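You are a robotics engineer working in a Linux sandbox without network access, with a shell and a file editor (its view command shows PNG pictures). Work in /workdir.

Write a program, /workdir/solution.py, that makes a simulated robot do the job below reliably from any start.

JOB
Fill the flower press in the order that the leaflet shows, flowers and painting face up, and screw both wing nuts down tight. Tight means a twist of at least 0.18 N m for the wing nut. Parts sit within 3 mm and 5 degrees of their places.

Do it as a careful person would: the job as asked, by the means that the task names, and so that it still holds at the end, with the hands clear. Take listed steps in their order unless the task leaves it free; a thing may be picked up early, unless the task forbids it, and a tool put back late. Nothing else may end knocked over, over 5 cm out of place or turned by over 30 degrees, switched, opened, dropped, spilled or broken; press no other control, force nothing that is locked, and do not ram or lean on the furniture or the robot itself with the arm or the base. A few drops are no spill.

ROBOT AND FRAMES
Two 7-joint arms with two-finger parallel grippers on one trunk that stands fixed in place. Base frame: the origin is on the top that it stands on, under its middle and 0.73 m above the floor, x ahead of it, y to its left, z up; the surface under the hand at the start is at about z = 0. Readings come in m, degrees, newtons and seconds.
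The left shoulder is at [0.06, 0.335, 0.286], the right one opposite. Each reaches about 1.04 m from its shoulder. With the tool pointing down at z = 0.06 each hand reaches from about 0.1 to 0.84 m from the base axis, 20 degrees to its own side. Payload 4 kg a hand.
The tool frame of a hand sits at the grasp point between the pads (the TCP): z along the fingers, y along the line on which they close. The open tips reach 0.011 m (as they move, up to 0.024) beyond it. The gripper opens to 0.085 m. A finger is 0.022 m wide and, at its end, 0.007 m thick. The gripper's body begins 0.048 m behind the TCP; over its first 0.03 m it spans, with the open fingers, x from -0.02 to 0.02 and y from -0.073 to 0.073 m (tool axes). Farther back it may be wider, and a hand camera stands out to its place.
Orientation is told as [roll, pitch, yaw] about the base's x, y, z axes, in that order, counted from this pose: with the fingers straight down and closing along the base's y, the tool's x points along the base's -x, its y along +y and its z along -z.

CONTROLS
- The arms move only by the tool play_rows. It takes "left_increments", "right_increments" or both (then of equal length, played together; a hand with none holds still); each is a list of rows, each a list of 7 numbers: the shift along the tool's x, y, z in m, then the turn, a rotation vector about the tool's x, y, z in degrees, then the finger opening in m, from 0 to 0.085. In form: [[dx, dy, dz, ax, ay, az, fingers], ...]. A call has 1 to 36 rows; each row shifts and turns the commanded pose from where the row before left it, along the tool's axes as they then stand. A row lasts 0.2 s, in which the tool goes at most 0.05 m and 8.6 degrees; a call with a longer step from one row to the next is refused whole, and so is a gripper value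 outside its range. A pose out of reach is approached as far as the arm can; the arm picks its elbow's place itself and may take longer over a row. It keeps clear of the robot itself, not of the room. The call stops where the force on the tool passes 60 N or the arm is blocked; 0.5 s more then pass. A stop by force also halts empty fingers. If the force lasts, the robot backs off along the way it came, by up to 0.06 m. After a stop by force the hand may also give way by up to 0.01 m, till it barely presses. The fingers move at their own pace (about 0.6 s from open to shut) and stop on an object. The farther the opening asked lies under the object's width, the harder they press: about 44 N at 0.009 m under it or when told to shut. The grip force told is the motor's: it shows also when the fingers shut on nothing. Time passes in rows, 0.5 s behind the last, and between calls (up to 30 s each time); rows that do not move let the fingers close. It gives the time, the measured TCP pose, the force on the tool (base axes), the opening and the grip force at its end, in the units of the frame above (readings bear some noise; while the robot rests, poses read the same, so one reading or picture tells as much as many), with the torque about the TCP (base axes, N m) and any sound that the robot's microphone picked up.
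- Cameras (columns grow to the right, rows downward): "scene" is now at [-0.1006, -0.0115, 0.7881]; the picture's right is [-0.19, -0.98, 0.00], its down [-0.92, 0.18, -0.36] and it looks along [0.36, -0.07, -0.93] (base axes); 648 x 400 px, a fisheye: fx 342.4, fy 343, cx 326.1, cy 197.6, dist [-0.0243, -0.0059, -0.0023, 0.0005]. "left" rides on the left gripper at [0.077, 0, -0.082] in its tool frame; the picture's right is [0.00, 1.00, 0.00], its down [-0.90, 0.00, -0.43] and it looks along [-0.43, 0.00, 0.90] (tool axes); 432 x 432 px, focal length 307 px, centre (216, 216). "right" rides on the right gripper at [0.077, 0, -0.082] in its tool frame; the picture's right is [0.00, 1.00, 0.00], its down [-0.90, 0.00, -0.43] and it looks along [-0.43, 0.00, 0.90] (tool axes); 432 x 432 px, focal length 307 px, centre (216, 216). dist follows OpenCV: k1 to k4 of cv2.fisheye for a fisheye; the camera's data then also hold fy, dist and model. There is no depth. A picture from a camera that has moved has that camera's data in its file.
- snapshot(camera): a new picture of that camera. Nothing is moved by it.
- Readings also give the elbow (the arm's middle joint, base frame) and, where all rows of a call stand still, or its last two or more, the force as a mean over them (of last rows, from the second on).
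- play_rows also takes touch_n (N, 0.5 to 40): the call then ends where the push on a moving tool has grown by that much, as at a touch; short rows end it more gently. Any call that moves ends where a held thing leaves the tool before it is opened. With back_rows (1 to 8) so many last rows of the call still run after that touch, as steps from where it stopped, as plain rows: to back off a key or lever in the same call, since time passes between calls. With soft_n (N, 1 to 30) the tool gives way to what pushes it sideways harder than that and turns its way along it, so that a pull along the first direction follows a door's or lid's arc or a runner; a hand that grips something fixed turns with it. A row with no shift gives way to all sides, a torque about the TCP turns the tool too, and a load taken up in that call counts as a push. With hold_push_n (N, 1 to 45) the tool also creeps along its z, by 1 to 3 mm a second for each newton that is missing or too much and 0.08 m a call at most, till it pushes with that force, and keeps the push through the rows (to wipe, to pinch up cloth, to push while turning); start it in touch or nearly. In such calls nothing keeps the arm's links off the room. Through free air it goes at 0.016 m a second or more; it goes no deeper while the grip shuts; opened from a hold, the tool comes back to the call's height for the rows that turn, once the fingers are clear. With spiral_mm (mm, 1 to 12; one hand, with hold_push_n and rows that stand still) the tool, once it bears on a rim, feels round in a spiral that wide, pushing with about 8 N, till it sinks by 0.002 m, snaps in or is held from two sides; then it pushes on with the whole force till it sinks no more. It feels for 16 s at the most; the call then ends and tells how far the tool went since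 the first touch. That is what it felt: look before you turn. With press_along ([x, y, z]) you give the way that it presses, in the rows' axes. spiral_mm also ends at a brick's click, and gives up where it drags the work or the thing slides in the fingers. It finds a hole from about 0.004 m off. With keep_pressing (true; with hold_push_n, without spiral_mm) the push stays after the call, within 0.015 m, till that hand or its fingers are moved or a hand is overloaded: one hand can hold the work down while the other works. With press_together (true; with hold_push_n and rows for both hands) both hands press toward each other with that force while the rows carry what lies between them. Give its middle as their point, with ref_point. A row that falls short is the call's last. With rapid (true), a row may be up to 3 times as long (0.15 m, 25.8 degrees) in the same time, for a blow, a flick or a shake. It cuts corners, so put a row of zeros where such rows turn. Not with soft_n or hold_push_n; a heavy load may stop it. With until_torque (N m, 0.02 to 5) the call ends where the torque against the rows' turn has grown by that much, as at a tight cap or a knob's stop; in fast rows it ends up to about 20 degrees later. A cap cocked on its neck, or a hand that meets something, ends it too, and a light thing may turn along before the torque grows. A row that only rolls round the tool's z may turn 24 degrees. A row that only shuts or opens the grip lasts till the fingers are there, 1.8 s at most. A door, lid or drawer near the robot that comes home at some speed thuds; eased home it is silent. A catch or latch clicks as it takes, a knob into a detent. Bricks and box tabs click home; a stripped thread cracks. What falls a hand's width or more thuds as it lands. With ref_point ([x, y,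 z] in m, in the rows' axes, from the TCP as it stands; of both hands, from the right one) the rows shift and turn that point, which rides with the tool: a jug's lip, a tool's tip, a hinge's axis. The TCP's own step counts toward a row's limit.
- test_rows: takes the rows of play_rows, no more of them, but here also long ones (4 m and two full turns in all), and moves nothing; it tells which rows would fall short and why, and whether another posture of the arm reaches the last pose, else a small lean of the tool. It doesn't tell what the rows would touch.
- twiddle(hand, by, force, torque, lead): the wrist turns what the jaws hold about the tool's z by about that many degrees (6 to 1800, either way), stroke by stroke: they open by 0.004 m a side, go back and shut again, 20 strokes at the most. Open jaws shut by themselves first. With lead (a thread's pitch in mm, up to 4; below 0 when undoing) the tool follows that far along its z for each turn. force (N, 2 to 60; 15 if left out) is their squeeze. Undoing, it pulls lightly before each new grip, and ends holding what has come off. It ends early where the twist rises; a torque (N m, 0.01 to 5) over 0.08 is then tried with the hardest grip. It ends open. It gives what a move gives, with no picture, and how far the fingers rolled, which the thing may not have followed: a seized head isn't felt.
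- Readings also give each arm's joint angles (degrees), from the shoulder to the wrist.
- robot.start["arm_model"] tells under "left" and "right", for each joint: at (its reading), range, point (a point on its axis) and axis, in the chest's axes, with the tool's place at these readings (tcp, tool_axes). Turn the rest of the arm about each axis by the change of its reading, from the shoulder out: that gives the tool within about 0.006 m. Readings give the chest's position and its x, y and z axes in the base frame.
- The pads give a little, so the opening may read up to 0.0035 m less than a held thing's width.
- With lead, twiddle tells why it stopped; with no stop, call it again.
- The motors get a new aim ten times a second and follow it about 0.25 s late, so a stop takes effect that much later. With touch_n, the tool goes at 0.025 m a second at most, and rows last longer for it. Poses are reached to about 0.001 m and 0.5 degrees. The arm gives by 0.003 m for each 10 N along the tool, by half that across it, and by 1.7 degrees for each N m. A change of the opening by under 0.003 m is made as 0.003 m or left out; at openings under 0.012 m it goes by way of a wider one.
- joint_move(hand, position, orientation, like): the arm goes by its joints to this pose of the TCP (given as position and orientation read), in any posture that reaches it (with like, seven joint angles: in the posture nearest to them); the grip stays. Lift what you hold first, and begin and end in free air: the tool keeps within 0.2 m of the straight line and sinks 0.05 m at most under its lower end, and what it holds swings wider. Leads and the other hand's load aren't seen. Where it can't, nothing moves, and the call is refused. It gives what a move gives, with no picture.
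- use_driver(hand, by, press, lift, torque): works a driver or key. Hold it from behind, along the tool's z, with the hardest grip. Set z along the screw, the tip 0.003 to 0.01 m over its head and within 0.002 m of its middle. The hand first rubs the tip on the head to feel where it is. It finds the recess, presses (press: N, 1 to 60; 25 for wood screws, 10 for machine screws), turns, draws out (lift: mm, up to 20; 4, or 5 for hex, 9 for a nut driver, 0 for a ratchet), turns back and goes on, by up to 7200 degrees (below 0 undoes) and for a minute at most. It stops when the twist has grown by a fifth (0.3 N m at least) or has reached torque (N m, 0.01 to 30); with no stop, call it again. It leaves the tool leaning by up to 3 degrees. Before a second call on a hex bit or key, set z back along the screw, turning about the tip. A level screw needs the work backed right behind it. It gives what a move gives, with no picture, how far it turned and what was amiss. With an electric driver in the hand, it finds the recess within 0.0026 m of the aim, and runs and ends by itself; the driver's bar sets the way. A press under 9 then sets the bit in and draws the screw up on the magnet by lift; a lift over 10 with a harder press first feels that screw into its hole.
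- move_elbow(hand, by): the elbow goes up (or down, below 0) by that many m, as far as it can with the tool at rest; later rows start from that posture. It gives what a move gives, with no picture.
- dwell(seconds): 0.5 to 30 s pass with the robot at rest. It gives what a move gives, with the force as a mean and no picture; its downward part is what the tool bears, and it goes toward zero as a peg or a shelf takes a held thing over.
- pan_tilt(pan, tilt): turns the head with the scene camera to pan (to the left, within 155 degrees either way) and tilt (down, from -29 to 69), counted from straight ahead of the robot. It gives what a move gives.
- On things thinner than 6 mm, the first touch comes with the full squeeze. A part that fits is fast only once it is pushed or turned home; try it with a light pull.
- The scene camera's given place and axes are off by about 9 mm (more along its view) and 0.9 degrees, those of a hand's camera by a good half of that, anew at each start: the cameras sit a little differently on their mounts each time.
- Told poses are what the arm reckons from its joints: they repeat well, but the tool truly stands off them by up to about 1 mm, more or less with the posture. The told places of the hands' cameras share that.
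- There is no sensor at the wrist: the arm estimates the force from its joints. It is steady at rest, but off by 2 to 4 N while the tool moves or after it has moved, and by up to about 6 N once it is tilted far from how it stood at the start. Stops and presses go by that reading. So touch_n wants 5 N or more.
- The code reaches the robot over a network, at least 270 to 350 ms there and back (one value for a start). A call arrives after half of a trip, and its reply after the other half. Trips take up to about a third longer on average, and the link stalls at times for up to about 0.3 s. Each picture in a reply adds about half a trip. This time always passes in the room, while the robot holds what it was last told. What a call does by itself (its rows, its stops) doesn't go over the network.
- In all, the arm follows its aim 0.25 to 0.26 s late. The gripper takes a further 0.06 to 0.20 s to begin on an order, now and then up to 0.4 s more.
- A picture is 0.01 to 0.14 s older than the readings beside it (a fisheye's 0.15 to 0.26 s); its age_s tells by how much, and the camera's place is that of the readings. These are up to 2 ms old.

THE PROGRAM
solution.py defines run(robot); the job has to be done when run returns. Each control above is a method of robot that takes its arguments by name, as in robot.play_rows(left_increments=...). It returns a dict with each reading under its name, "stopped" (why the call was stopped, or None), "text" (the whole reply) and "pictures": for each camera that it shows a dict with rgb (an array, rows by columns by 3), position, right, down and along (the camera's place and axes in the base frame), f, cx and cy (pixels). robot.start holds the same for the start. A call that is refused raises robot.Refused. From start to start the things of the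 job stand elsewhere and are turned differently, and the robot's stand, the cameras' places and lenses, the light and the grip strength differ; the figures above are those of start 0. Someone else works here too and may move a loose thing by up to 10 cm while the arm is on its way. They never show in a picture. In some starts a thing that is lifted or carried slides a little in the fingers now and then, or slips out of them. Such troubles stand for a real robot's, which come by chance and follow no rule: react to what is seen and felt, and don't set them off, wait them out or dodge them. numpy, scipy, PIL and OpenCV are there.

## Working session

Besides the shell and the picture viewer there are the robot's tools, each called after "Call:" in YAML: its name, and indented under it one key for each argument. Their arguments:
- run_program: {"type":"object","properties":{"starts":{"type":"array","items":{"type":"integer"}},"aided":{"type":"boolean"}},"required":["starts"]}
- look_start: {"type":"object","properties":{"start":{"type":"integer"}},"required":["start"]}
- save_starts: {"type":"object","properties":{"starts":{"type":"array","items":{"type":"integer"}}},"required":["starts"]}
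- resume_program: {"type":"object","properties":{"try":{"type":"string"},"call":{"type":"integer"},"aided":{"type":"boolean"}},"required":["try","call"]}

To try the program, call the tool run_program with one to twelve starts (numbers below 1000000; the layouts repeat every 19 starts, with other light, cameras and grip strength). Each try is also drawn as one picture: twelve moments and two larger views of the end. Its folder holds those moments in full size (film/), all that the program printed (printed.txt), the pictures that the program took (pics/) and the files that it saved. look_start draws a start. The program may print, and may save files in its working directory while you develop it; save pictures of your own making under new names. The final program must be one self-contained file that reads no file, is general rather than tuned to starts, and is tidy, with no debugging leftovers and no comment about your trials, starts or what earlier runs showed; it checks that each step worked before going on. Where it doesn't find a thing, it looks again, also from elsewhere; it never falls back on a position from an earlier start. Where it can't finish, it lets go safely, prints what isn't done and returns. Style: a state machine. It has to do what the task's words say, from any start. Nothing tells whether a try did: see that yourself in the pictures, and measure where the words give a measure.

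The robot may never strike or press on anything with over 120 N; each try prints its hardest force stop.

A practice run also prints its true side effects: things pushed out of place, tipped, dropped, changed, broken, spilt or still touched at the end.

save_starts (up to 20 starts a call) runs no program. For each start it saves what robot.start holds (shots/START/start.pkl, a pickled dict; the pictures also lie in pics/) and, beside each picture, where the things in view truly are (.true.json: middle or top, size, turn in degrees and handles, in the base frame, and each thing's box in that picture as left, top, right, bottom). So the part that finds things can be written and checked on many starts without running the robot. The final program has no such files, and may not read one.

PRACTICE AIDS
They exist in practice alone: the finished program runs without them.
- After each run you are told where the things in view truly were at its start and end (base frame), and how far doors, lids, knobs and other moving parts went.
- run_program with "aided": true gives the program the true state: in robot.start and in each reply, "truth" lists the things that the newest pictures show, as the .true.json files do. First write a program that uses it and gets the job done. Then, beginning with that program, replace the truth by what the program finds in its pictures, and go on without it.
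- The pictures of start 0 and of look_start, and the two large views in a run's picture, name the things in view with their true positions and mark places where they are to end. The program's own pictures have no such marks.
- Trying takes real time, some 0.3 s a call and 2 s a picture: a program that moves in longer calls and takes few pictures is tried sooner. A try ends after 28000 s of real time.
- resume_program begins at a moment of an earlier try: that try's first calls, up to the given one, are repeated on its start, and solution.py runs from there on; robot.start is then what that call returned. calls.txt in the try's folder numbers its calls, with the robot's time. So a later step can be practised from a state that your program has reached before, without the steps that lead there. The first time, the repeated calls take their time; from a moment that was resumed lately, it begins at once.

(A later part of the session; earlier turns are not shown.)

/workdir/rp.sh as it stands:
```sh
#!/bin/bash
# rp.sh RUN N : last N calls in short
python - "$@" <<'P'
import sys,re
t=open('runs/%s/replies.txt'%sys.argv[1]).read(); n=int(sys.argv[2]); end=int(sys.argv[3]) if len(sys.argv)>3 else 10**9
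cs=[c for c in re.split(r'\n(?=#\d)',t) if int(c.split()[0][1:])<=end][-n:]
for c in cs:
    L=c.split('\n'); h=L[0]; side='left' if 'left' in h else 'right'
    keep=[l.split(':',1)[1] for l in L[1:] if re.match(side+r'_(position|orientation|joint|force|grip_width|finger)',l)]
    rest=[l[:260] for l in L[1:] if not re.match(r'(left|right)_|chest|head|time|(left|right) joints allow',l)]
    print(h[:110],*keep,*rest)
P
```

Call:
run_program:
  starts: [42,52,58,60,57,67,73,65]

```text
start 42: the program ran to its end; ended at 1591 s after 822 calls; force stops 0; side effects: none; picture: runs/045_start42/film.png
truly, at the start (base frame, m): flower press base middle [0.238, 0.146, 0.034], turned 109.0 degrees; daisy blotter middle [0.279, 0.384, 0.018], turned 23.0 degrees; corrugated pad middle [0.332, -0.018, 0.018], turned -18.0 degrees; fern blotter middle [0.217, 0.531, 0.018], turned 23.0 degrees; corrugated pad middle [0.308, -0.094, 0.018], turned -18.0 degrees; pansy blotter middle [0.31, 0.31, 0.018], turned 23.0 degrees; corrugated pad middle [0.283, -0.17, 0.018], turned -18.0 degrees; poppy blotter middle [0.248, 0.458, 0.018], turned 23.0 degrees; corrugated pad middle [0.258, -0.246, 0.018], turned -18.0 degrees; painted top board middle [0.394, 0.094, 0.006], turned 170.0 degrees; steel washer middle [0.438, 0.406, 0.022], turned 116.0 degrees; steel washer middle [0.489, 0.01, 0.022], turned 97.0 degrees; wing nut middle [0.412, 0.46, 0.03], turned 116.0 degrees; wing nut middle [0.497, -0.05, 0.03], turned 97.0 degrees; peg block middle [0.493, -0.02, 0.013], turned -83.0 degrees; drying rest middle [0.295, -0.132, 0.008], turned -108.0 degrees
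truly, at the end (base frame, m): flower press base middle [0.239, 0.145, 0.034], turned 108.0 degrees; daisy blotter middle [0.239, 0.146, 0.017], turned -72.0 degrees; corrugated pad middle [0.238, 0.147, 0.035], turned 108.0 degrees; corrugated pad middle [0.238, 0.145, 0.028], turned 108.0 degrees; painted top board middle [0.239, 0.147, 0.049], turned -71.0 degrees; steel washer middle [0.257, 0.087, 0.056], turned 48.0 degrees; wing nut middle [0.258, 0.087, 0.066], turned -164.0 degrees; picture card middle [0.348, -0.65, 0.055], turned -90.0 degrees; picture card middle [0.348, -0.57, 0.055], turned -90.0 degrees; picture card middle [0.398, -0.65, 0.055], turned -90.0 degrees; picture card middle [0.398, -0.57, 0.055], turned -90.0 degrees; card rack middle [0.373, -0.61, 0.015], turned -90.0 degrees; spindle knob middle [0.263, -0.59, 0.012], turned 90.0 degrees; zoetrope foot middle [0.313, -0.8, 0.041], turned -90.0 degrees; rim ring middle [0.363, -0.425, 0.007], turned -90.0 degrees; peg block middle [0.425, 0.433, 0.013], turned -64.0 degrees
The press is filled and both wing nuts are tight.

start 52: the program ran to its end; ended at 1614 s after 805 calls; force stops 0; side effects: none; picture: runs/045_start52/film.png
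truly, at the start (base frame, m): flower press base middle [0.177, -0.181, 0.034], turned 170.0 degrees; daisy blotter middle [0.203, 0.093, 0.018], turned -22.0 degrees; corrugated pad middle [0.307, -0.349, 0.018], turned -4.0 degrees; fern blotter middle [0.262, 0.241, 0.018], turned -22.0 degrees; corrugated pad middle [0.301, -0.428, 0.018], turned -4.0 degrees; pansy blotter middle [0.173, 0.019, 0.018], turned -22.0 degrees; corrugated pad middle [0.295, -0.508, 0.018], turned -4.0 degrees; poppy blotter middle [0.232, 0.167, 0.018], turned -22.0 degrees; corrugated pad middle [0.289, -0.588, 0.018], turned -4.0 degrees; painted top board middle [0.417, -0.126, 0.006], turned -14.0 degrees; steel washer middle [0.492, 0.02, 0.022], turned 64.0 degrees; steel washer middle [0.446, -0.248, 0.022], turned 91.0 degrees; wing nut middle [0.518, 0.074, 0.03], turned 64.0 degrees; wing nut middle [0.447, -0.308, 0.03], turned 91.0 degrees; peg block middle [0.505, 0.047, 0.013], turned -116.0 degrees; drying rest middle [0.298, -0.468, 0.008], turned -94.0 degrees
truly, at the end (base frame, m): flower press base middle [0.176, -0.181, 0.034], turned 170.0 degrees; painted top board middle [0.176, -0.181, 0.049], turned 170.0 degrees; steel washer middle [0.494, -0.002, 0.013], turned 80.0 degrees; steel washer middle [0.115, -0.17, 0.055], turned 28.0 degrees; teal painting smock middle [0.499, 0.683, 0.024], its own corners (two of the hem, then the upper outer ends) [[0.512, 0.779, 0.005], [0.587, 0.597, 0.003], [0.523, 0.64, 0.008], [0.444, 0.678, 0.003]], the middle of its top edge [0.564, 0.707, 0.001], 20% lying open; rim ring middle [0.363, -0.775, 0.007], turned -90.0 degrees; drying rest middle [0.298, -0.468, 0.008], turned -94.0 degrees; picture card middle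 [0.348, -0.92, 0.055], turned -90.0 degrees; picture card middle [0.398, -0.92, 0.055], turned -90.0 degrees; spindle knob middle [0.263, -0.94, 0.012], turned 90.0 degrees; card rack middle [0.373, -0.96, 0.015], turned -90.0 degrees; picture card middle [0.348, -1.0, 0.055], turned -90.0 degrees; picture card middle [0.398, -1.0, 0.055], turned -90.0 degrees; peg block middle [0.447, -0.278, 0.013], turned -89.0 degrees
thread: the corrugated pad has met a bolt's tip
carry: the press isn't where it was
carry: the top board can't be made out in the fingers
carry: the top board can't be made out in the fingers
carry: the top board can't be made out in the fingers
take: the fingers have missed the washer
approach: the washer isn't where it was
take: a finger has met something beside the washer
take: a finger has met something beside the washer
take: the fingers have missed the washer
take: the fingers have missed the washer
take: the fingers have missed the washer
Not done: washer, wing nut, wing nut

start 58: the program ran to its end; ended at 1659 s after 810 calls; force stops 0; side effects: none; picture: runs/045_start58/film.png
truly, at the start (base frame, m): flower press base middle [0.209, 0.277, 0.034], turned -157.0 degrees; daisy blotter middle [0.26, 0.472, 0.018], turned 14.0 degrees; corrugated pad middle [0.241, 0.071, 0.018], turned -18.0 degrees; corrugated pad middle [0.216, -0.005, 0.018], turned -18.0 degrees; pansy blotter middle [0.28, 0.395, 0.018], turned 14.0 degrees; corrugated pad middle [0.192, -0.081, 0.018], turned -18.0 degrees; poppy blotter middle [0.24, 0.55, 0.018], turned 14.0 degrees; corrugated pad middle [0.168, -0.157, 0.018], turned -18.0 degrees; painted top board middle [0.426, 0.205, 0.006], turned 98.0 degrees; steel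 washer middle [0.451, 0.398, 0.022], turned 88.0 degrees; steel washer middle [0.44, -0.032, 0.022], turned 67.0 degrees; wing nut middle [0.454, 0.458, 0.03], turned 88.0 degrees; wing nut middle [0.417, -0.088, 0.03], turned 67.0 degrees; peg block middle [0.453, 0.428, 0.013], turned -92.0 degrees; peg block middle [0.428, -0.06, 0.013], turned -113.0 degrees; drying rest middle [0.25, 0.511, 0.008], turned -76.0 degrees
truly, at the end (base frame, m): flower press base middle [0.211, 0.278, 0.034], turned -157.0 degrees; daisy blotter middle [0.209, 0.277, 0.017], turned 23.0 degrees; fern blotter middle [0.21, 0.278, 0.024], turned 22.0 degrees; corrugated pad middle [0.21, 0.276, 0.021], turned 23.0 degrees; painted top board middle [0.209, 0.277, 0.049], turned 23.0 degrees; steel washer middle [0.268, 0.301, 0.056], turned 90.0 degrees; wing nut middle [0.268, 0.301, 0.065], turned -120.0 degrees; picture card middle [0.348, -0.6, 0.055], turned -90.0 degrees; picture card middle [0.398, -0.6, 0.055], turned -90.0 degrees; picture card middle [0.348, -0.52, 0.055], turned -90.0 degrees; picture card middle [0.398, -0.52, 0.055], turned -90.0 degrees; card rack middle [0.373, -0.56, 0.015], turned -90.0 degrees; spindle knob middle [0.263, -0.54, 0.012], turned 90.0 degrees; zoetrope foot middle [0.313, -0.75, 0.041], turned -90.0 degrees; drying rest middle [0.25, 0.511, 0.008], turned -76.0 degrees; peg block middle [0.453, 0.427, 0.013], turned -93.0 degrees
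The press is filled and both wing nuts are tight.

start 60: the program ran to its end; ended at 1636 s after 837 calls; force stops 0; side effects: none; picture: runs/045_start60/film.png
truly, at the start (base frame, m): flower press base middle [0.2, 0.195, 0.034], turned 128.0 degrees; daisy blotter middle [0.266, 0.425, 0.018], turned -7.0 degrees; corrugated pad middle [0.268, -0.032, 0.018], turned -15.0 degrees; fern blotter middle [0.285, 0.584, 0.018], turned -7.0 degrees; corrugated pad middle [0.247, -0.11, 0.018], turned -15.0 degrees; pansy blotter middle [0.256, 0.345, 0.018], turned -7.0 degrees; corrugated pad middle [0.226, -0.187, 0.018], turned -15.0 degrees; poppy blotter middle [0.275, 0.504, 0.018], turned -7.0 degrees; corrugated pad middle [0.206, -0.264, 0.018], turned -15.0 degrees; painted top board middle [0.382, 0.15, 0.006], turned -48.0 degrees; steel washer middle [0.422, -0.027, 0.022], turned 106.0 degrees; wing nut middle [0.413, 0.43, 0.03], turned 100.0 degrees; wing nut middle [0.439, -0.085, 0.03], turned 106.0 degrees; peg block middle [0.419, 0.4, 0.013], turned -80.0 degrees; drying rest middle [0.27, 0.464, 0.008], turned -97.0 degrees; peg block middle [0.43, -0.056, 0.013], turned -74.0 degrees
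truly, at the end (base frame, m): flower press base middle [0.2, 0.194, 0.034], turned 128.0 degrees; daisy blotter middle [0.2, 0.195, 0.017], turned -52.0 degrees; corrugated pad middle [0.2, 0.195, 0.021], turned 128.0 degrees; corrugated pad middle [0.199, 0.194, 0.035], turned -52.0 degrees; painted top board middle [0.2, 0.195, 0.049], turned -51.0 degrees; steel washer middle [0.238, 0.145, 0.056], turned 69.0 degrees; wing nut middle [0.238, 0.145, 0.065], turned 173.0 degrees; picture card middle [0.348, -0.65, 0.055], turned -90.0 degrees; picture card middle [0.298, -0.65, 0.055], turned -90.0 degrees; picture card middle [0.348, -0.57, 0.055], turned -90.0 degrees; picture card middle [0.298, -0.57, 0.055], turned -90.0 degrees; card rack middle [0.323, -0.61, 0.015], turned -90.0 degrees; spindle knob middle [0.213, -0.59, 0.012], turned 90.0 degrees; drying rest middle [0.27, 0.464, 0.008], turned -97.0 degrees; zoetrope foot middle [0.263, -0.8, 0.041], turned -90.0 degrees; rim ring middle [0.313, -0.425, 0.007], turned -90.0 degrees
The press is filled and both wing nuts are tight.

start 57: the program ran to its end; ended at 1831 s after 910 calls; force stops 0; side effects: none; picture: runs/045_start57/film.png
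truly, at the start (base frame, m): flower press base middle [0.294, -0.053, 0.034], turned 75.0 degrees; daisy blotter middle [0.222, 0.18, 0.018], turned -10.0 degrees; corrugated pad middle [0.246, -0.199, 0.018], turned -5.0 degrees; fern blotter middle [0.249, 0.337, 0.018], turned -10.0 degrees; corrugated pad middle [0.239, -0.279, 0.018], turned -5.0 degrees; pansy blotter middle [0.208, 0.101, 0.018], turned -10.0 degrees; corrugated pad middle [0.232, -0.358, 0.018], turned -5.0 degrees; poppy blotter middle [0.235, 0.258, 0.018], turned -10.0 degrees; corrugated pad middle [0.225, -0.438, 0.018], turned -5.0 degrees; painted top board middle [0.425, -0.031, 0.006], turned 93.0 degrees; steel washer middle [0.377, 0.096, 0.022], turned 107.0 degrees; steel washer middle [0.362, -0.328, 0.022], turned 124.0 degrees; wing nut middle [0.359, 0.153, 0.03], turned 107.0 degrees; wing nut middle [0.395, -0.378, 0.03], turned 124.0 degrees; peg block middle [0.368, 0.125, 0.013], turned -73.0 degrees; leaflet middle [0.62, -0.113, 0.133], turned -88.0 degrees
truly, at the end (base frame, m): flower press base middle [0.293, -0.053, 0.034], turned 75.0 degrees; painted top board middle [0.292, -0.053, 0.049], turned 76.0 degrees; steel washer middle [0.309, 0.008, 0.056], turned 45.0 degrees; steel washer middle [0.278, -0.112, 0.056], turned 106.0 degrees; wing nut middle [0.309, 0.007, 0.065], turned 172.0 degrees; wing nut middle [0.277, -0.113, 0.065], turned -107.0 degrees; rim ring middle [0.363, -0.675, 0.007], turned -90.0 degrees; picture card middle [0.348, -0.82, 0.055], turned -90.0 degrees; picture card middle [0.398, -0.82, 0.055], turned -90.0 degrees; teal painting smock middle [0.499, 0.783, 0.024], its own corners (two of the hem, then the upper outer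 ends) [[0.512, 0.879, 0.005], [0.587, 0.697, 0.003], [0.523, 0.74, 0.008], [0.444, 0.778, 0.003]], the middle of its top edge [0.564, 0.807, 0.001], 20% lying open; spindle knob middle [0.263, -0.84, 0.012], turned 90.0 degrees; picture card middle [0.348, -0.9, 0.055], turned -90.0 degrees; card rack middle [0.373, -0.86, 0.015], turned -90.0 degrees; picture card middle [0.398, -0.9, 0.055], turned -90.0 degrees; peg block middle [0.379, -0.353, 0.013], turned -56.0 degrees; drying rest middle [0.235, -0.318, 0.008], turned -95.0 degrees
approach: the washer isn't where it was
inspect_nut: the press isn't where it was
inspect_nut: the press isn't where it was
inspect_nut: the press isn't where it was
inspect_nut: the press isn't where it was
inspect_nut: the press isn't where it was
The press is filled and both wing nuts are tight.

start 67: the program ran to its end; ended at 1597 s after 837 calls; force stops 0; side effects: none; picture: runs/045_start67/film.png
truly, at the start (base frame, m): flower press base middle [0.178, 0.185, 0.034], turned 152.0 degrees; daisy blotter middle [0.239, 0.457, 0.018], turned -15.0 degrees; corrugated pad middle [0.252, 0.044, 0.018], turned -24.0 degrees; fern blotter middle [0.281, 0.611, 0.018], turned -15.0 degrees; corrugated pad middle [0.219, -0.029, 0.018], turned -24.0 degrees; pansy blotter middle [0.218, 0.38, 0.018], turned -15.0 degrees; corrugated pad middle [0.186, -0.102, 0.018], turned -24.0 degrees; poppy blotter middle [0.26, 0.534, 0.018], turned -15.0 degrees; corrugated pad middle [0.154, -0.175, 0.018], turned -24.0 degrees; painted top board middle [0.393, 0.232, 0.006], turned 22.0 degrees; steel washer middle [0.412, 0.457, 0.022], turned 92.0 degrees; steel washer middle [0.387, 0.022, 0.022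], turned 77.0 degrees; wing nut middle [0.41, 0.517, 0.03], turned 92.0 degrees; wing nut middle [0.373, -0.036, 0.03], turned 77.0 degrees; peg block middle [0.411, 0.487, 0.013], turned -88.0 degrees; peg block middle [0.38, -0.007, 0.013], turned -103.0 degrees
truly, at the end (base frame, m): flower press base middle [0.178, 0.184, 0.034], turned 152.0 degrees; daisy blotter middle [0.178, 0.184, 0.017], turned -28.0 degrees; fern blotter middle [0.178, 0.184, 0.024], turned -28.0 degrees; corrugated pad middle [0.177, 0.185, 0.028], turned 152.0 degrees; corrugated pad middle [0.178, 0.185, 0.021], turned -28.0 degrees; painted top board middle [0.178, 0.186, 0.049], turned -27.0 degrees; steel washer middle [0.233, 0.155, 0.056], turned 62.0 degrees; wing nut middle [0.233, 0.155, 0.066], turned -153.0 degrees; picture card middle [0.348, -0.6, 0.055], turned -90.0 degrees; picture card middle [0.398, -0.6, 0.055], turned -90.0 degrees; picture card middle [0.348, -0.52, 0.055], turned -90.0 degrees; picture card middle [0.398, -0.52, 0.055], turned -90.0 degrees; card rack middle [0.373, -0.56, 0.015], turned -90.0 degrees; spindle knob middle [0.263, -0.54, 0.012], turned 90.0 degrees; zoetrope foot middle [0.313, -0.75, 0.041], turned -90.0 degrees; drying rest middle [0.25, 0.496, 0.008], turned -105.0 degrees
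The press is filled and both wing nuts are tight.

start 73: the program ran to its end; ended at 1603 s after 815 calls; force stops 0; side effects: none; picture: runs/045_start73/film.png
truly, at the start (base frame, m): flower press base middle [0.211, 0.244, 0.034], turned -157.0 degrees; daisy blotter middle [0.234, 0.438, 0.018], turned 3.0 degrees; corrugated pad middle [0.145, -0.016, 0.018], turned 25.0 degrees; fern blotter middle [0.224, 0.597, 0.018], turned 3.0 degrees; corrugated pad middle [0.179, -0.089, 0.018], turned 25.0 degrees; pansy blotter middle [0.238, 0.358, 0.018], turned 3.0 degrees; corrugated pad middle [0.213, -0.161, 0.018], turned 25.0 degrees; poppy blotter middle [0.229, 0.518, 0.018], turned 3.0 degrees; corrugated pad middle [0.247, -0.234, 0.018], turned 25.0 degrees; painted top board middle [0.401, 0.162, 0.006], turned 104.0 degrees; steel washer middle [0.4, 0.405, 0.022], turned 52.0 degrees; steel washer middle [0.467, 0.007, 0.022], turned 68.0 degrees; wing nut middle [0.437, 0.452, 0.03], turned 52.0 degrees; wing nut middle [0.445, -0.048, 0.03], turned 68.0 degrees; peg block middle [0.456, -0.02, 0.013], turned -112.0 degrees; peg block middle [0.418, 0.428, 0.013], turned -128.0 degrees
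truly, at the end (base frame, m): flower press base middle [0.211, 0.245, 0.034], turned -157.0 degrees; corrugated pad middle [0.212, 0.245, 0.021], turned -158.0 degrees; painted top board middle [0.21, 0.245, 0.049], turned 23.0 degrees; steel washer middle [0.269, 0.268, 0.056], turned 103.0 degrees; steel washer middle [0.155, 0.22, 0.056], turned 113.0 degrees; wing nut middle [0.268, 0.269, 0.065], turned -150.0 degrees; picture card middle [0.348, -0.65, 0.055], turned -90.0 degrees; picture card middle [0.348, -0.57, 0.055], turned -90.0 degrees; picture card middle [0.398, -0.65, 0.055], turned -90.0 degrees; picture card middle [0.398, -0.57, 0.055], turned -90.0 degrees; card rack middle [0.373, -0.61, 0.015], turned -90.0 degrees; spindle knob middle [0.263, -0.59, 0.012], turned 90.0 degrees; drying rest middle [0.231, 0.478, 0.008], turned -87.0 degrees; zoetrope foot middle [0.313, -0.8, 0.041], turned -90.0 degrees; rim ring middle [0.363, -0.425, 0.007], turned -90.0 degrees; peg block middle [0.418, 0.428, 0.013], turned -128.0 degrees
The press is filled and both wing nuts are tight.

start 65: the program ran to its end; ended at 564 s after 311 calls; force stops 0; side effects: none; picture: runs/045_start65/film.png
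truly, at the start (base frame, m): flower press base middle [0.279, -0.013, 0.034], turned 10.0 degrees; daisy blotter middle [0.27, 0.2, 0.018], turned 5.0 degrees; corrugated pad middle [0.32, -0.254, 0.018], turned -3.0 degrees; fern blotter middle [0.256, 0.359, 0.018], turned 5.0 degrees; corrugated pad middle [0.315, -0.334, 0.018], turned -3.0 degrees; pansy blotter middle [0.277, 0.12, 0.018], turned 5.0 degrees; corrugated pad middle [0.311, -0.414, 0.018], turned -3.0 degrees; poppy blotter middle [0.263, 0.28, 0.018], turned 5.0 degrees; corrugated pad middle [0.306, -0.494, 0.018], turned -3.0 degrees; painted top board middle [0.435, -0.064, 0.006], turned 97.0 degrees; steel washer middle [0.435, 0.166, 0.022], turned 109.0 degrees; steel washer middle [0.481, -0.262, 0.022], turned 72.0 degrees; wing nut middle [0.416, 0.222, 0.03], turned 109.0 degrees; wing nut middle [0.463, -0.319, 0.03], turned 72.0 degrees; peg block middle [0.472, -0.291, 0.013], turned -108.0 degrees; peg block middle [0.426, 0.194, 0.013], turned -71.0 degrees
truly, at the end (base frame, m): flower press base middle [0.279, -0.013, 0.034], turned 10.0 degrees; daisy blotter middle [0.279, -0.012, 0.017], turned 10.0 degrees; corrugated pad middle [0.28, -0.012, 0.042], turned -170.0 degrees; fern blotter middle [0.28, -0.013, 0.024], turned 10.0 degrees; corrugated pad middle [0.28, -0.013, 0.035], turned -170.0 degrees; corrugated pad middle [0.279, -0.013, 0.028], turned -170.0 degrees; poppy blotter middle [0.28, -0.012, 0.038], turned 10.0 degrees; corrugated pad middle [0.28, -0.013, 0.021], turned -170.0 degrees; painted top board middle [0.395, 0.027, 0.006], turned 98.0 degrees; steel washer middle [0.435, 0.166, 0.022], turned 109.0 degrees; wing nut middle [0.416, 0.222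, 0.03], turned 109.0 degrees; rim ring middle [0.363, -0.675, 0.007], turned -90.0 degrees; picture card middle [0.348, -0.82, 0.055], turned -90.0 degrees; picture card middle [0.398, -0.82, 0.055], turned -90.0 degrees; teal painting smock middle [0.499, 0.783, 0.024], its own corners (two of the hem, then the upper outer ends) [[0.512, 0.879, 0.005], [0.587, 0.697, 0.003], [0.523, 0.74, 0.008], [0.444, 0.777, 0.003]], the middle of its top edge [0.565, 0.807, 0.001], 20% lying open; spindle knob middle [0.263, -0.84, 0.012], turned 90.0 degrees
take: the fingers have missed the top board
plan: no arm can take the top board to the press
plan: no arm can take the top board to the press
plan: no arm can take the top board to the press
plan: no arm can take the top board to the press
plan: no arm can take the top board to the press
plan: no arm can take the top board to the press
Not done: top board, washer, washer, wing nut, wing nut
```

```bash
cd /workdir; cat nt.sh; tail -32 runs/045_start65/notes.txt | cut -c1-200; ./rp.sh 045_start65 14 2>&1 | head -40 | cut -c1-220
```

```text
#!/bin/bash
# compact notes
grep -v "${2:-find_part\|approach\|lay_down}" /workdir/runs/$1/notes.txt | sed 's/bolt/b/g; s/side/s/g; s/end/e/g' | cut -c1-${3:-150}
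532 c284 go_on [81:81] 
532 c284 check_room [81:81] [279.4 -12.3  15.6] y10.2 s0.0
534 c287 find_part [81:82] 
!!! plan: Trouble('no arm can take the top board to the press')
534 c287 plan [82:82] top board [395.5  27.1  10.9] y97.9 s0.0 left pitch 16 cost 1.7
538 c289 recover [82:82] 
538 c289 go_on [82:82] 
538 c289 check_room [82:82] [279.4 -12.3  15.6] y10.2 s0.0
540 c292 find_part [82:83] 
!!! plan: Trouble('no arm can take the top board to the press')
540 c292 plan [83:83] top board [395.6  27.1  10.7] y98.0 s0.1 left pitch 16 cost 1.7
543 c294 recover [83:83] 
543 c294 go_on [83:83] 
543 c294 check_room [83:83] [279.4 -12.3  15.6] y10.2 s0.0
545 c297 find_part [83:84] 
!!! plan: Trouble('no arm can take the top board to the press')
545 c297 plan [84:84] top board [395.9  27.2  10.8] y97.9 s0.0 left pitch 16 cost 1.7
548 c299 recover [84:84] 
548 c299 go_on [84:84] 
548 c299 check_room [84:84] [279.4 -12.3  15.6] y10.2 s0.0
550 c302 find_part [84:85] 
!!! plan: Trouble('no arm can take the top board to the press')
550 c302 plan [85:85] top board [395.5  27.2  10.9] y97.9 s0.0 left pitch 16 cost 1.7
554 c304 recover [85:85] 
554 c304 go_on [85:85] 
554 c304 check_room [85:85] [279.4 -12.3  15.6] y10.2 s0.0
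556 c307 find_part [85:86] 
!!! plan: Trouble('no arm can take the top board to the press')
556 c307 plan [86:86] top board [395.3  27.   11. ] y97.9 s0.0 left pitch 16 cost 1.7
559 c309 recover [86:86] 
559 c309 go_on [86:86] 
564 c311 finish [86:86] 
#295 find_part test_rows {'left_increments': 1} every row is in reach
#296 find_part play_rows {'left_increments': 3}  [0.3637, 0.0892, 0.1635]  [0.3, 24.1, 117.5]  [1.5, 0.1, -2.2]  0.0852  0.0  [12.5, 13.2, -17.2, 130.3, -29.8, 19.4, 60.7]
#298 recover play_rows {'left_increments': 2}  [0.3637, 0.0891, 0.1635]  [0.3, 24.1, 117.5]  [1.5, 0.0, -2.3]  0.0852  0.1  [12.5, 13.2, -17.2, 130.3, -29.8, 19.4, 60.7]
#299 recover play_rows {'left_increments': 1}  [0.3637, 0.0891, 0.1635]  [0.3, 24.1, 117.5]  [1.6, 0.2, -2.2]  0.0852  0.0  [12.5, 13.2, -17.2, 130.3, -29.8, 19.4, 60.7]
#300 find_part test_rows {'left_increments': 1} every row is in reach
#301 find_part play_rows {'left_increments': 3}  [0.363, 0.0878, 0.1636]  [-0.4, 23.7, 117.7]  [1.8, 0.2, -1.7]  0.0852  0.1  [15.0, 12.8, -15.7, 130.4, -27.9, 18.9, 57.5]
#303 recover play_rows {'left_increments': 2}  [0.363, 0.0878, 0.1636]  [-0.4, 23.7, 117.7]  [1.9, 0.2, -1.6]  0.0852  0.1  [15.0, 12.8, -15.7, 130.4, -27.9, 18.9, 57.5]
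#304 recover play_rows {'left_increments': 1}  [0.363, 0.0878, 0.1636]  [-0.4, 23.7, 117.7]  [2.0, 0.3, -1.7]  0.0852  0.0  [15.0, 12.8, -15.7, 130.4, -27.9, 18.9, 57.5]
#305 find_part test_rows {'left_increments': 1} every row is in reach
#306 find_part play_rows {'left_increments': 3}  [0.3639, 0.0882, 0.1632]  [0.3, 24.1, 117.5]  [0.5, 1.4, -3.1]  0.0852  0.1  [12.7, 13.3, -17.2, 130.2, -29.7, 19.3, 60.4]
#308 recover play_rows {'left_increments': 2}  [0.3639, 0.0882, 0.1633]  [0.3, 24.1, 117.5]  [0.4, 1.3, -3.1]  0.0852  0.2  [12.7, 13.3, -17.2, 130.2, -29.7, 19.3, 60.4]
#309 recover play_rows {'left_increments': 1}  [0.3639, 0.0882, 0.1633]  [0.3, 24.1, 117.5]  [0.5, 1.2, -3.3]  0.0852  0.0  [12.7, 13.3, -17.2, 130.2, -29.7, 19.3, 60.4]
#310 finish play_rows {'left_increments': 1}  [0.3639, 0.0882, 0.1633]  [0.3, 24.1, 117.5]  [0.4, 1.1, -3.1]  0.0852  0.0  [12.7, 13.3, -17.2, 130.2, -29.7, 19.3, 60.4]
#311 finish play_rows {'left_increments': 16}  [0.3278, 0.6211, 0.2599]  [-0.2, -0.1, 86.8]  [0.4, -0.8, -0.6]  0.0852  0.0  [-41.1, 14.4, 8.3, 99.0, -2.3, 66.6, 143.2]
```

```bash
cd /workdir; grep -n -B6 -A8 '!!!' runs/045_start52/notes.txt | cut -c1-170 | head -220
```

```text
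15-190 c69 find_part [21:22] 
16-190 c70 plan [22:22] corrugated pad [ 295.1 -508.2   20.2] y175.7 s0.1 right pitch 24 cost 2.3
17-195 c72 approach [22:23] [ 294.7 -508.3   20.2] y175.6 s0.1
18-203 c76 take [23:23] w 0.0502 f 19.3 hold [-8.6 -0.  11.2] y180.0 s24.0
19-211 c82 carry [23:25] [ 176.3 -182.3   16.3] y169.3 s0.2 hold [-6.9 -0.1 16.4] y-179.7 s23.8
20-219 c88 line_up [25:28] hold [-7.1  0.1 16.6] y-179.7 s23.7 end+15/1.00 end-15/1.00 hole+24/0.75 hole-24/0.17 side+39/0.87 side-38/0.97
21:!!! thread: Trouble("the corrugated pad has met a bolt's tip")
22-221 c90 thread [28:29] hold [-7.  -0.1 16.7] y-179.8 s23.4 end+15/1.00 end-15/1.00 hole+24/0.92 hole-24/0.08 side+38/0.89 side-39/0.97
23-222 c91 recover [29:29] 
24-222 c91 go_on [29:29] 
25-228 c97 carry [29:31] [ 175.8 -182.    16.1] y169.4 s0.0 hold [-6.9  0.  16.6] y-179.7 s23.4
26-236 c103 line_up [31:34] hold [-7.   0.  16.6] y-179.7 s23.4 end+15/1.00 end-15/0.93 hole+24/0.92 hole-24/0.04 side+39/0.95 side-38/0.97
27-238 c105 thread [34:35] hold [-6.9 -0.1 16.6] y-179.8 s23.4 end+15/0.87 end-15/0.93 hole+24/0.83 hole-24/0.33 side+38/0.87 side-39/0.97
28-244 c108 lay_down [35:35] 
29-244 c109 check_place [35:36] end+12/1.00 side+46/0.89 side-46/0.52
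--
49-345 c165 check_place [50:51] end+12/1.00 end-15/1.00 side+48/0.54 side-48/0.96
50-345 c165 check_room [51:51] [ 176.2 -182.3   15.8] y169.4 s0.1
51-348 c168 find_part [51:52] 
52-356 c171 plan [52:52] pansy blotter [172.6  17.8  19.7] y-21.8 s0.0 left pitch 8 cost 0.6
53-362 c173 approach [52:53] [172.7  18.7  18.8] y-21.7 s0.2
54-370 c177 take [53:53] w 0.0502 f 18.7 hold [ 2.9  0.  10.9] y180.0 s8.0
55:!!! carry: PressMoved("the press isn't where it was")
56-381 c183 carry [53:55] [ 176.2 -182.3   15.8] y169.4 s0.1 hold [ 2.9  0.4 10.4] y179.5 s8.3
57-383 c184 recover [55:55] 
58-395 c189 survey_press [55:56] [ 176.1 -181.6   14.9] y169.6 s0.1
59-402 c191 go_on [56:56] 
60-413 c197 carry [56:58] [ 176.8 -180.5   14.5] y169.9 s0.2 hold [ 2.8  0.4 10.3] y179.5 s8.4
61-418 c201 line_up [58:60] hold [ 2.8  0.2 10.4] y179.6 s8.2 end-15/1.00 hole-24/0.88 side+31/1.00 side-33/0.97
62-420 c203 thread [60:61] hold [ 2.8  0.1 10.4] y179.6 s8.1 end-15/1.00 hole-24/0.71 side+31/1.00 side-33/1.00
63-426 c206 lay_down [61:61] 
--
94-567 c289 check_place [84:85] end+15/1.00 end-12/1.00 side+48/1.00 side-48/1.00
95-567 c289 check_room [85:85] [ 176.1 -181.7   15.6] y169.7 s0.2
96-571 c292 find_part [85:86] 
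97-577 c295 plan [86:86] top board [ 417.  -126.6   10.7] y-14.4 s0.0 left pitch 8 cost 0.9
98-584 c297 approach [86:87] [ 417.1 -126.5   10.6] y-14.2 s0.2
99-592 c301 take [87:87] w 0.0561 f 19.1 hold [-2.7  0.  11.1] y0.0 s8.0
100:!!! carry: Trouble("the top board can't be made out in the fingers")
101-599 c305 carry [87:88] [ 176.1 -181.7   15.6] y169.7 s0.2 hold [-2.7  0.  11.1] y0.0 s8.0
102-601 c306 recover [88:88] 
103-601 c306 go_on [88:88] 
104:!!! carry: Trouble("the top board can't be made out in the fingers")
105-604 c310 carry [88:89] [ 176.1 -181.7   15.6] y169.7 s0.2 hold [-2.7  0.  11.1] y0.0 s8.0
106-605 c311 recover [89:89] 
107-605 c311 go_on [89:89] 
108:!!! carry: Trouble("the top board can't be made out in the fingers")
109-608 c315 carry [89:90] [ 176.1 -181.7   15.6] y169.7 s0.2 hold [-2.7  0.  11.1] y0.0 s8.0
110-610 c316 recover [90:90] 
111-610 c316 go_on [90:90] 
112-621 c320 put_back [90:90] 
113-621 c320 go_on [90:90] 
114-621 c320 check_room [90:90] [ 176.1 -181.7   15.6] y169.7 s0.2
115-628 c326 find_part [90:92] 
116-628 c327 plan [92:92] top board [ 416.9 -126.5   10.5] y-14.3 s0.1 left pitch 8 cost 0.9
--
132-723 c377 lay_down [107:107] 
133-723 c378 check_place [107:108] bore3/1.00 rim36/1.00
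134-723 c378 check_room [108:108] [ 176.8 -181.3   15.5] y169.5 s0.0
135-827 c427 find_part [108:122] 
136-827 c428 plan [122:122] washer [491.3  20.3  23.5] y0.1 s9.6 left pitch 0 cost 0.9
137-834 c433 approach [122:124] [491.2  20.3  23.5] y0.1 s9.5
138:!!! take: Trouble('the fingers have missed the washer')
139-842 c437 take [124:125] w 0.0185 f 0.1 hold [ 1.   0.4 18.4] y179.9 s0.1
140-846 c439 recover [125:125] 
141-846 c439 go_on [125:125] 
142-846 c439 check_room [125:125] [ 176.8 -181.3   15.5] y169.5 s0.0
143-981 c502 find_part [125:144] 
144-981 c503 plan [144:144] washer [491.6  10.7  21.3] y0.1 s3.7 left pitch 0 cost 0.9
145:!!! approach: Trouble("the washer isn't where it was")
146-985 c505 approach [144:145] [491.6  10.7  21.3] y0.1 s3.7
147-988 c507 recover [145:145] 
148-988 c507 go_on [145:145] 
149-988 c507 check_room [145:145] [ 176.8 -181.3   15.5] y169.5 s0.0
150-1122 c570 find_part [145:164] 
151-1122 c571 plan [164:164] washer [491.3  10.1  23.2] y0.0 s2.9 left pitch 8 cost 0.9
152-1127 c573 approach [164:165] [491.4  10.7  20.3] y-0.2 s9.2
153:!!! take: Trouble('a finger has met something beside the washer')
154-1133 c575 take [165:165] w 0.0373 f 0.3 hold [ 0.1  0.  14.6] y180.0 s8.0
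155-1136 c577 recover [165:165] 
156-1136 c577 go_on [165:165] 
157-1136 c577 check_room [165:165] [ 176.8 -181.3   15.5] y169.5 s0.0
158-1234 c622 find_part [165:178] 
159-1234 c623 plan [178:178] washer [492.2   1.2  13.1] y0.0 s0.1 left pitch 0 cost 0.9
160-1242 c628 approach [178:180] [491.8   1.4  14.1] y0.0 s0.1
161:!!! take: Trouble('a finger has met something beside the washer')
162-1247 c630 take [180:180] w 0.0373 f 0.7 hold [ 0.   0.  21.8] y-150.0 s0.0
163-1250 c632 recover [180:180] 
164-1250 c632 go_on [180:180] 
165-1250 c632 check_room [180:180] [ 176.8 -181.3   15.5] y169.5 s0.0
166-1350 c677 find_part [180:193] 
167-1350 c678 plan [193:193] washer [492.7   0.7  13.4] y0.0 s0.1 left pitch 0 cost 0.9
168-1358 c683 approach [193:195] [492.4   0.9  14.6] y-0.0 s0.1
169:!!! take: Trouble('the fingers have missed the washer')
170-1367 c687 take [195:196] w 0.0188 f 0.0 hold [ 0.4  0.3 20.2] y-120.0 s0.3
171-1370 c689 recover [196:196] 
172-1370 c689 go_on [196:196] 
173-1370 c689 check_room [196:196] [ 176.8 -181.3   15.5] y169.5 s0.0
174-1468 c734 find_part [196:209] 
175-1468 c735 plan [209:209] washer [494.7   0.2  13.4] y-0.0 s0.1 left pitch 0 cost 0.9
176-1477 c740 approach [209:211] [494.3   0.5  14.8] y-0.0 s0.1
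177:!!! take: Trouble('the fingers have missed the washer')
178-1485 c744 take [211:212] w 0.0191 f 0.4 hold [ 0.8 -0.4 20. ] y-89.9 s0.1
179-1489 c746 recover [212:212] 
180-1489 c746 go_on [212:212] 
181-1489 c746 check_room [212:212] [ 176.8 -181.3   15.5] y169.5 s0.0
182-1586 c791 find_part [212:225] 
183-1586 c792 plan [225:225] washer [495.    0.2  13.6] y0.0 s0.1 left pitch 0 cost 0.9
184-1595 c797 approach [225:227] [494.7   0.5  14.7] y-0.0 s0.0
185:!!! take: Trouble('the fingers have missed the washer')
186-1604 c801 take [227:228] w 0.0191 f 2.1 hold [ 0.4 -0.1 20.3] y-60.0 s0.3
187-1607 c803 recover [228:228] 
188-1607 c803 go_on [228:228] 
189-1614 c805 finish [228:228] 
```

```bash
cd /workdir; grep -n -B4 -A4 '!!!' runs/045_start57/notes.txt | cut -c1-170 | head -120; sed -n 283,298p src/f_job.py
```

```text
105-608 c337 check_place [99:100] bore1/1.00 rim36/1.00
106-608 c337 check_room [100:100] [330.9 -52.   15.7] y130.3 s0.0
107-616 c340 find_part [100:101] 
108-624 c343 plan [101:101] washer [359.3 154.2  23.5] y106.9 s1.1 left pitch 8 cost 0.6
109:!!! approach: Trouble("the washer isn't where it was")
110-628 c345 approach [101:102] [359.3 154.2  23.5] y106.9 s1.1
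111-632 c347 recover [102:102] 
112-632 c347 go_on [102:102] 
113-632 c347 check_room [102:102] [330.9 -52.   15.7] y130.3 s0.0
--
225-1344 c685 inspect_nut [166:168] [319.6 -44.1  16. ] y122.3 s0.0 gap 3.7
226-1349 c687 pinch_wings [168:168] 
227-1358 c690 run_down [168:168] idle -0.03 0:-.29 90:-.15 90:-.03 w0.0027
228-1362 c693 end_stroke [168:168] 
229:!!! inspect_nut: PressMoved("the press isn't where it was")
230-1369 c696 inspect_nut [168:170] [319.6 -44.1  16. ] y122.3 s0.0 gap 3.2
231-1380 c701 recover [170:170] 
232-1382 c704 survey_press [170:171] [319.2 -45.6  15.7] y122.4 s0.0
233-1382 c704 go_on [171:171] 
234-1382 c704 check_room [171:171] [319.2 -45.6  15.7] y122.4 s0.0
235-1396 c707 plan_turning [171:171] left span 195 j7 100
236:!!! inspect_nut: PressMoved("the press isn't where it was")
237-1403 c710 inspect_nut [171:173] [319.2 -45.6  15.7] y122.4 s0.0 gap 3.2
238-1407 c712 recover [173:173] 
239-1410 c715 survey_press [173:174] [319.5 -45.4  15.6] y122.5 s0.0
240-1410 c715 go_on [174:174] 
--
244-1439 c726 steady_press [176:176] [  0.32  -0.14   0.05 -80.    50.     0.  ]
245-1443 c728 pinch_wings [176:176] 
246-1452 c731 run_down [176:176] idle -0.04 0:-.25 90:-.19 90:-.19 w0.0032
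247-1457 c734 end_stroke [176:176] 
248:!!! inspect_nut: PressMoved("the press isn't where it was")
249-1464 c737 inspect_nut [176:178] [319.9 -44.2  16. ] y122.2 s0.0 gap 2.7
250-1474 c742 recover [178:178] 
251-1477 c745 survey_press [178:179] [319.3 -45.6  15.8] y122.3 s0.0
252-1477 c745 go_on [179:179] 
--
256-1508 c756 steady_press [181:181] [  0.32  -0.14   0.05 -80.    50.     0.  ]
257-1512 c758 pinch_wings [181:181] 
258-1520 c761 run_down [181:181] idle -0.05 0:.04 90:-.15 90:-.26 w0.0032
259-1525 c764 end_stroke [181:181] 
260:!!! inspect_nut: PressMoved("the press isn't where it was")
261-1532 c767 inspect_nut [181:183] [320.3 -43.9  16. ] y122.4 s0.0 gap 2.2
262-1544 c772 recover [183:183] 
263-1546 c775 survey_press [183:184] [319.2 -45.3  15.7] y122.2 s0.0
264-1546 c775 go_on [184:184] 
--
280-1664 c827 inspect_nut [190:192] [319.8 -44.5  16. ] y122.2 s0.0 gap 0.7
281-1669 c829 pinch_wings [192:192] 
282-1690 c841 tighten [192:192] idle -0.06 0:-.26 10:-.11 20:-.04 20:-.06 20:-.21 20:-.27 20:-.05 20:.04 20:.20 10:.06 10:-.01 10:.01 w0.0032
283-1694 c844 end_stroke [192:192] 
284:!!! inspect_nut: PressMoved("the press isn't where it was")
285-1701 c847 inspect_nut [192:194] [319.8 -44.5  16. ] y122.2 s0.0 gap 0.2
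286-1712 c852 recover [194:194] 
287-1715 c855 survey_press [194:195] [316.8 -46.6  15.8] y120.8 s0.0
288-1715 c855 go_on [195:195] 
        fit = measure_part([arm.look()], kind, self.part, self.blinds())
        if fit is None or apart(fit.frame, self.part) > 0.008:
            self.failed_takes.pop()
            raise Trouble(f"the {kind.name} isn't where it was")
        if has_fallen(kind, self.part) and (aside := self.second_look(arm, fit.frame[:3, 3])):
            fit = measure_part([fit.matches[0].view, aside], kind, self.part, self.blinds()) or fit
        self.part = same_way(fit.frame, self.part)
        return self.take

    def take(self):
        arm, kind = self.grip.arm, self.kind
        width, taking = kind.size[1], self.part @ self.grip.hold
        from_above, fallen = arm.view, has_fallen(kind, self.part)
        arm.go(at_height(taking, arm.aim[2, 3]), raised(taking, 0.02))
        # The fingertips reach farther as they shut. Beside a fallen part they first feel for the floor.
        growth = tip_reach(width) - tip_reach(arm.opening)
```

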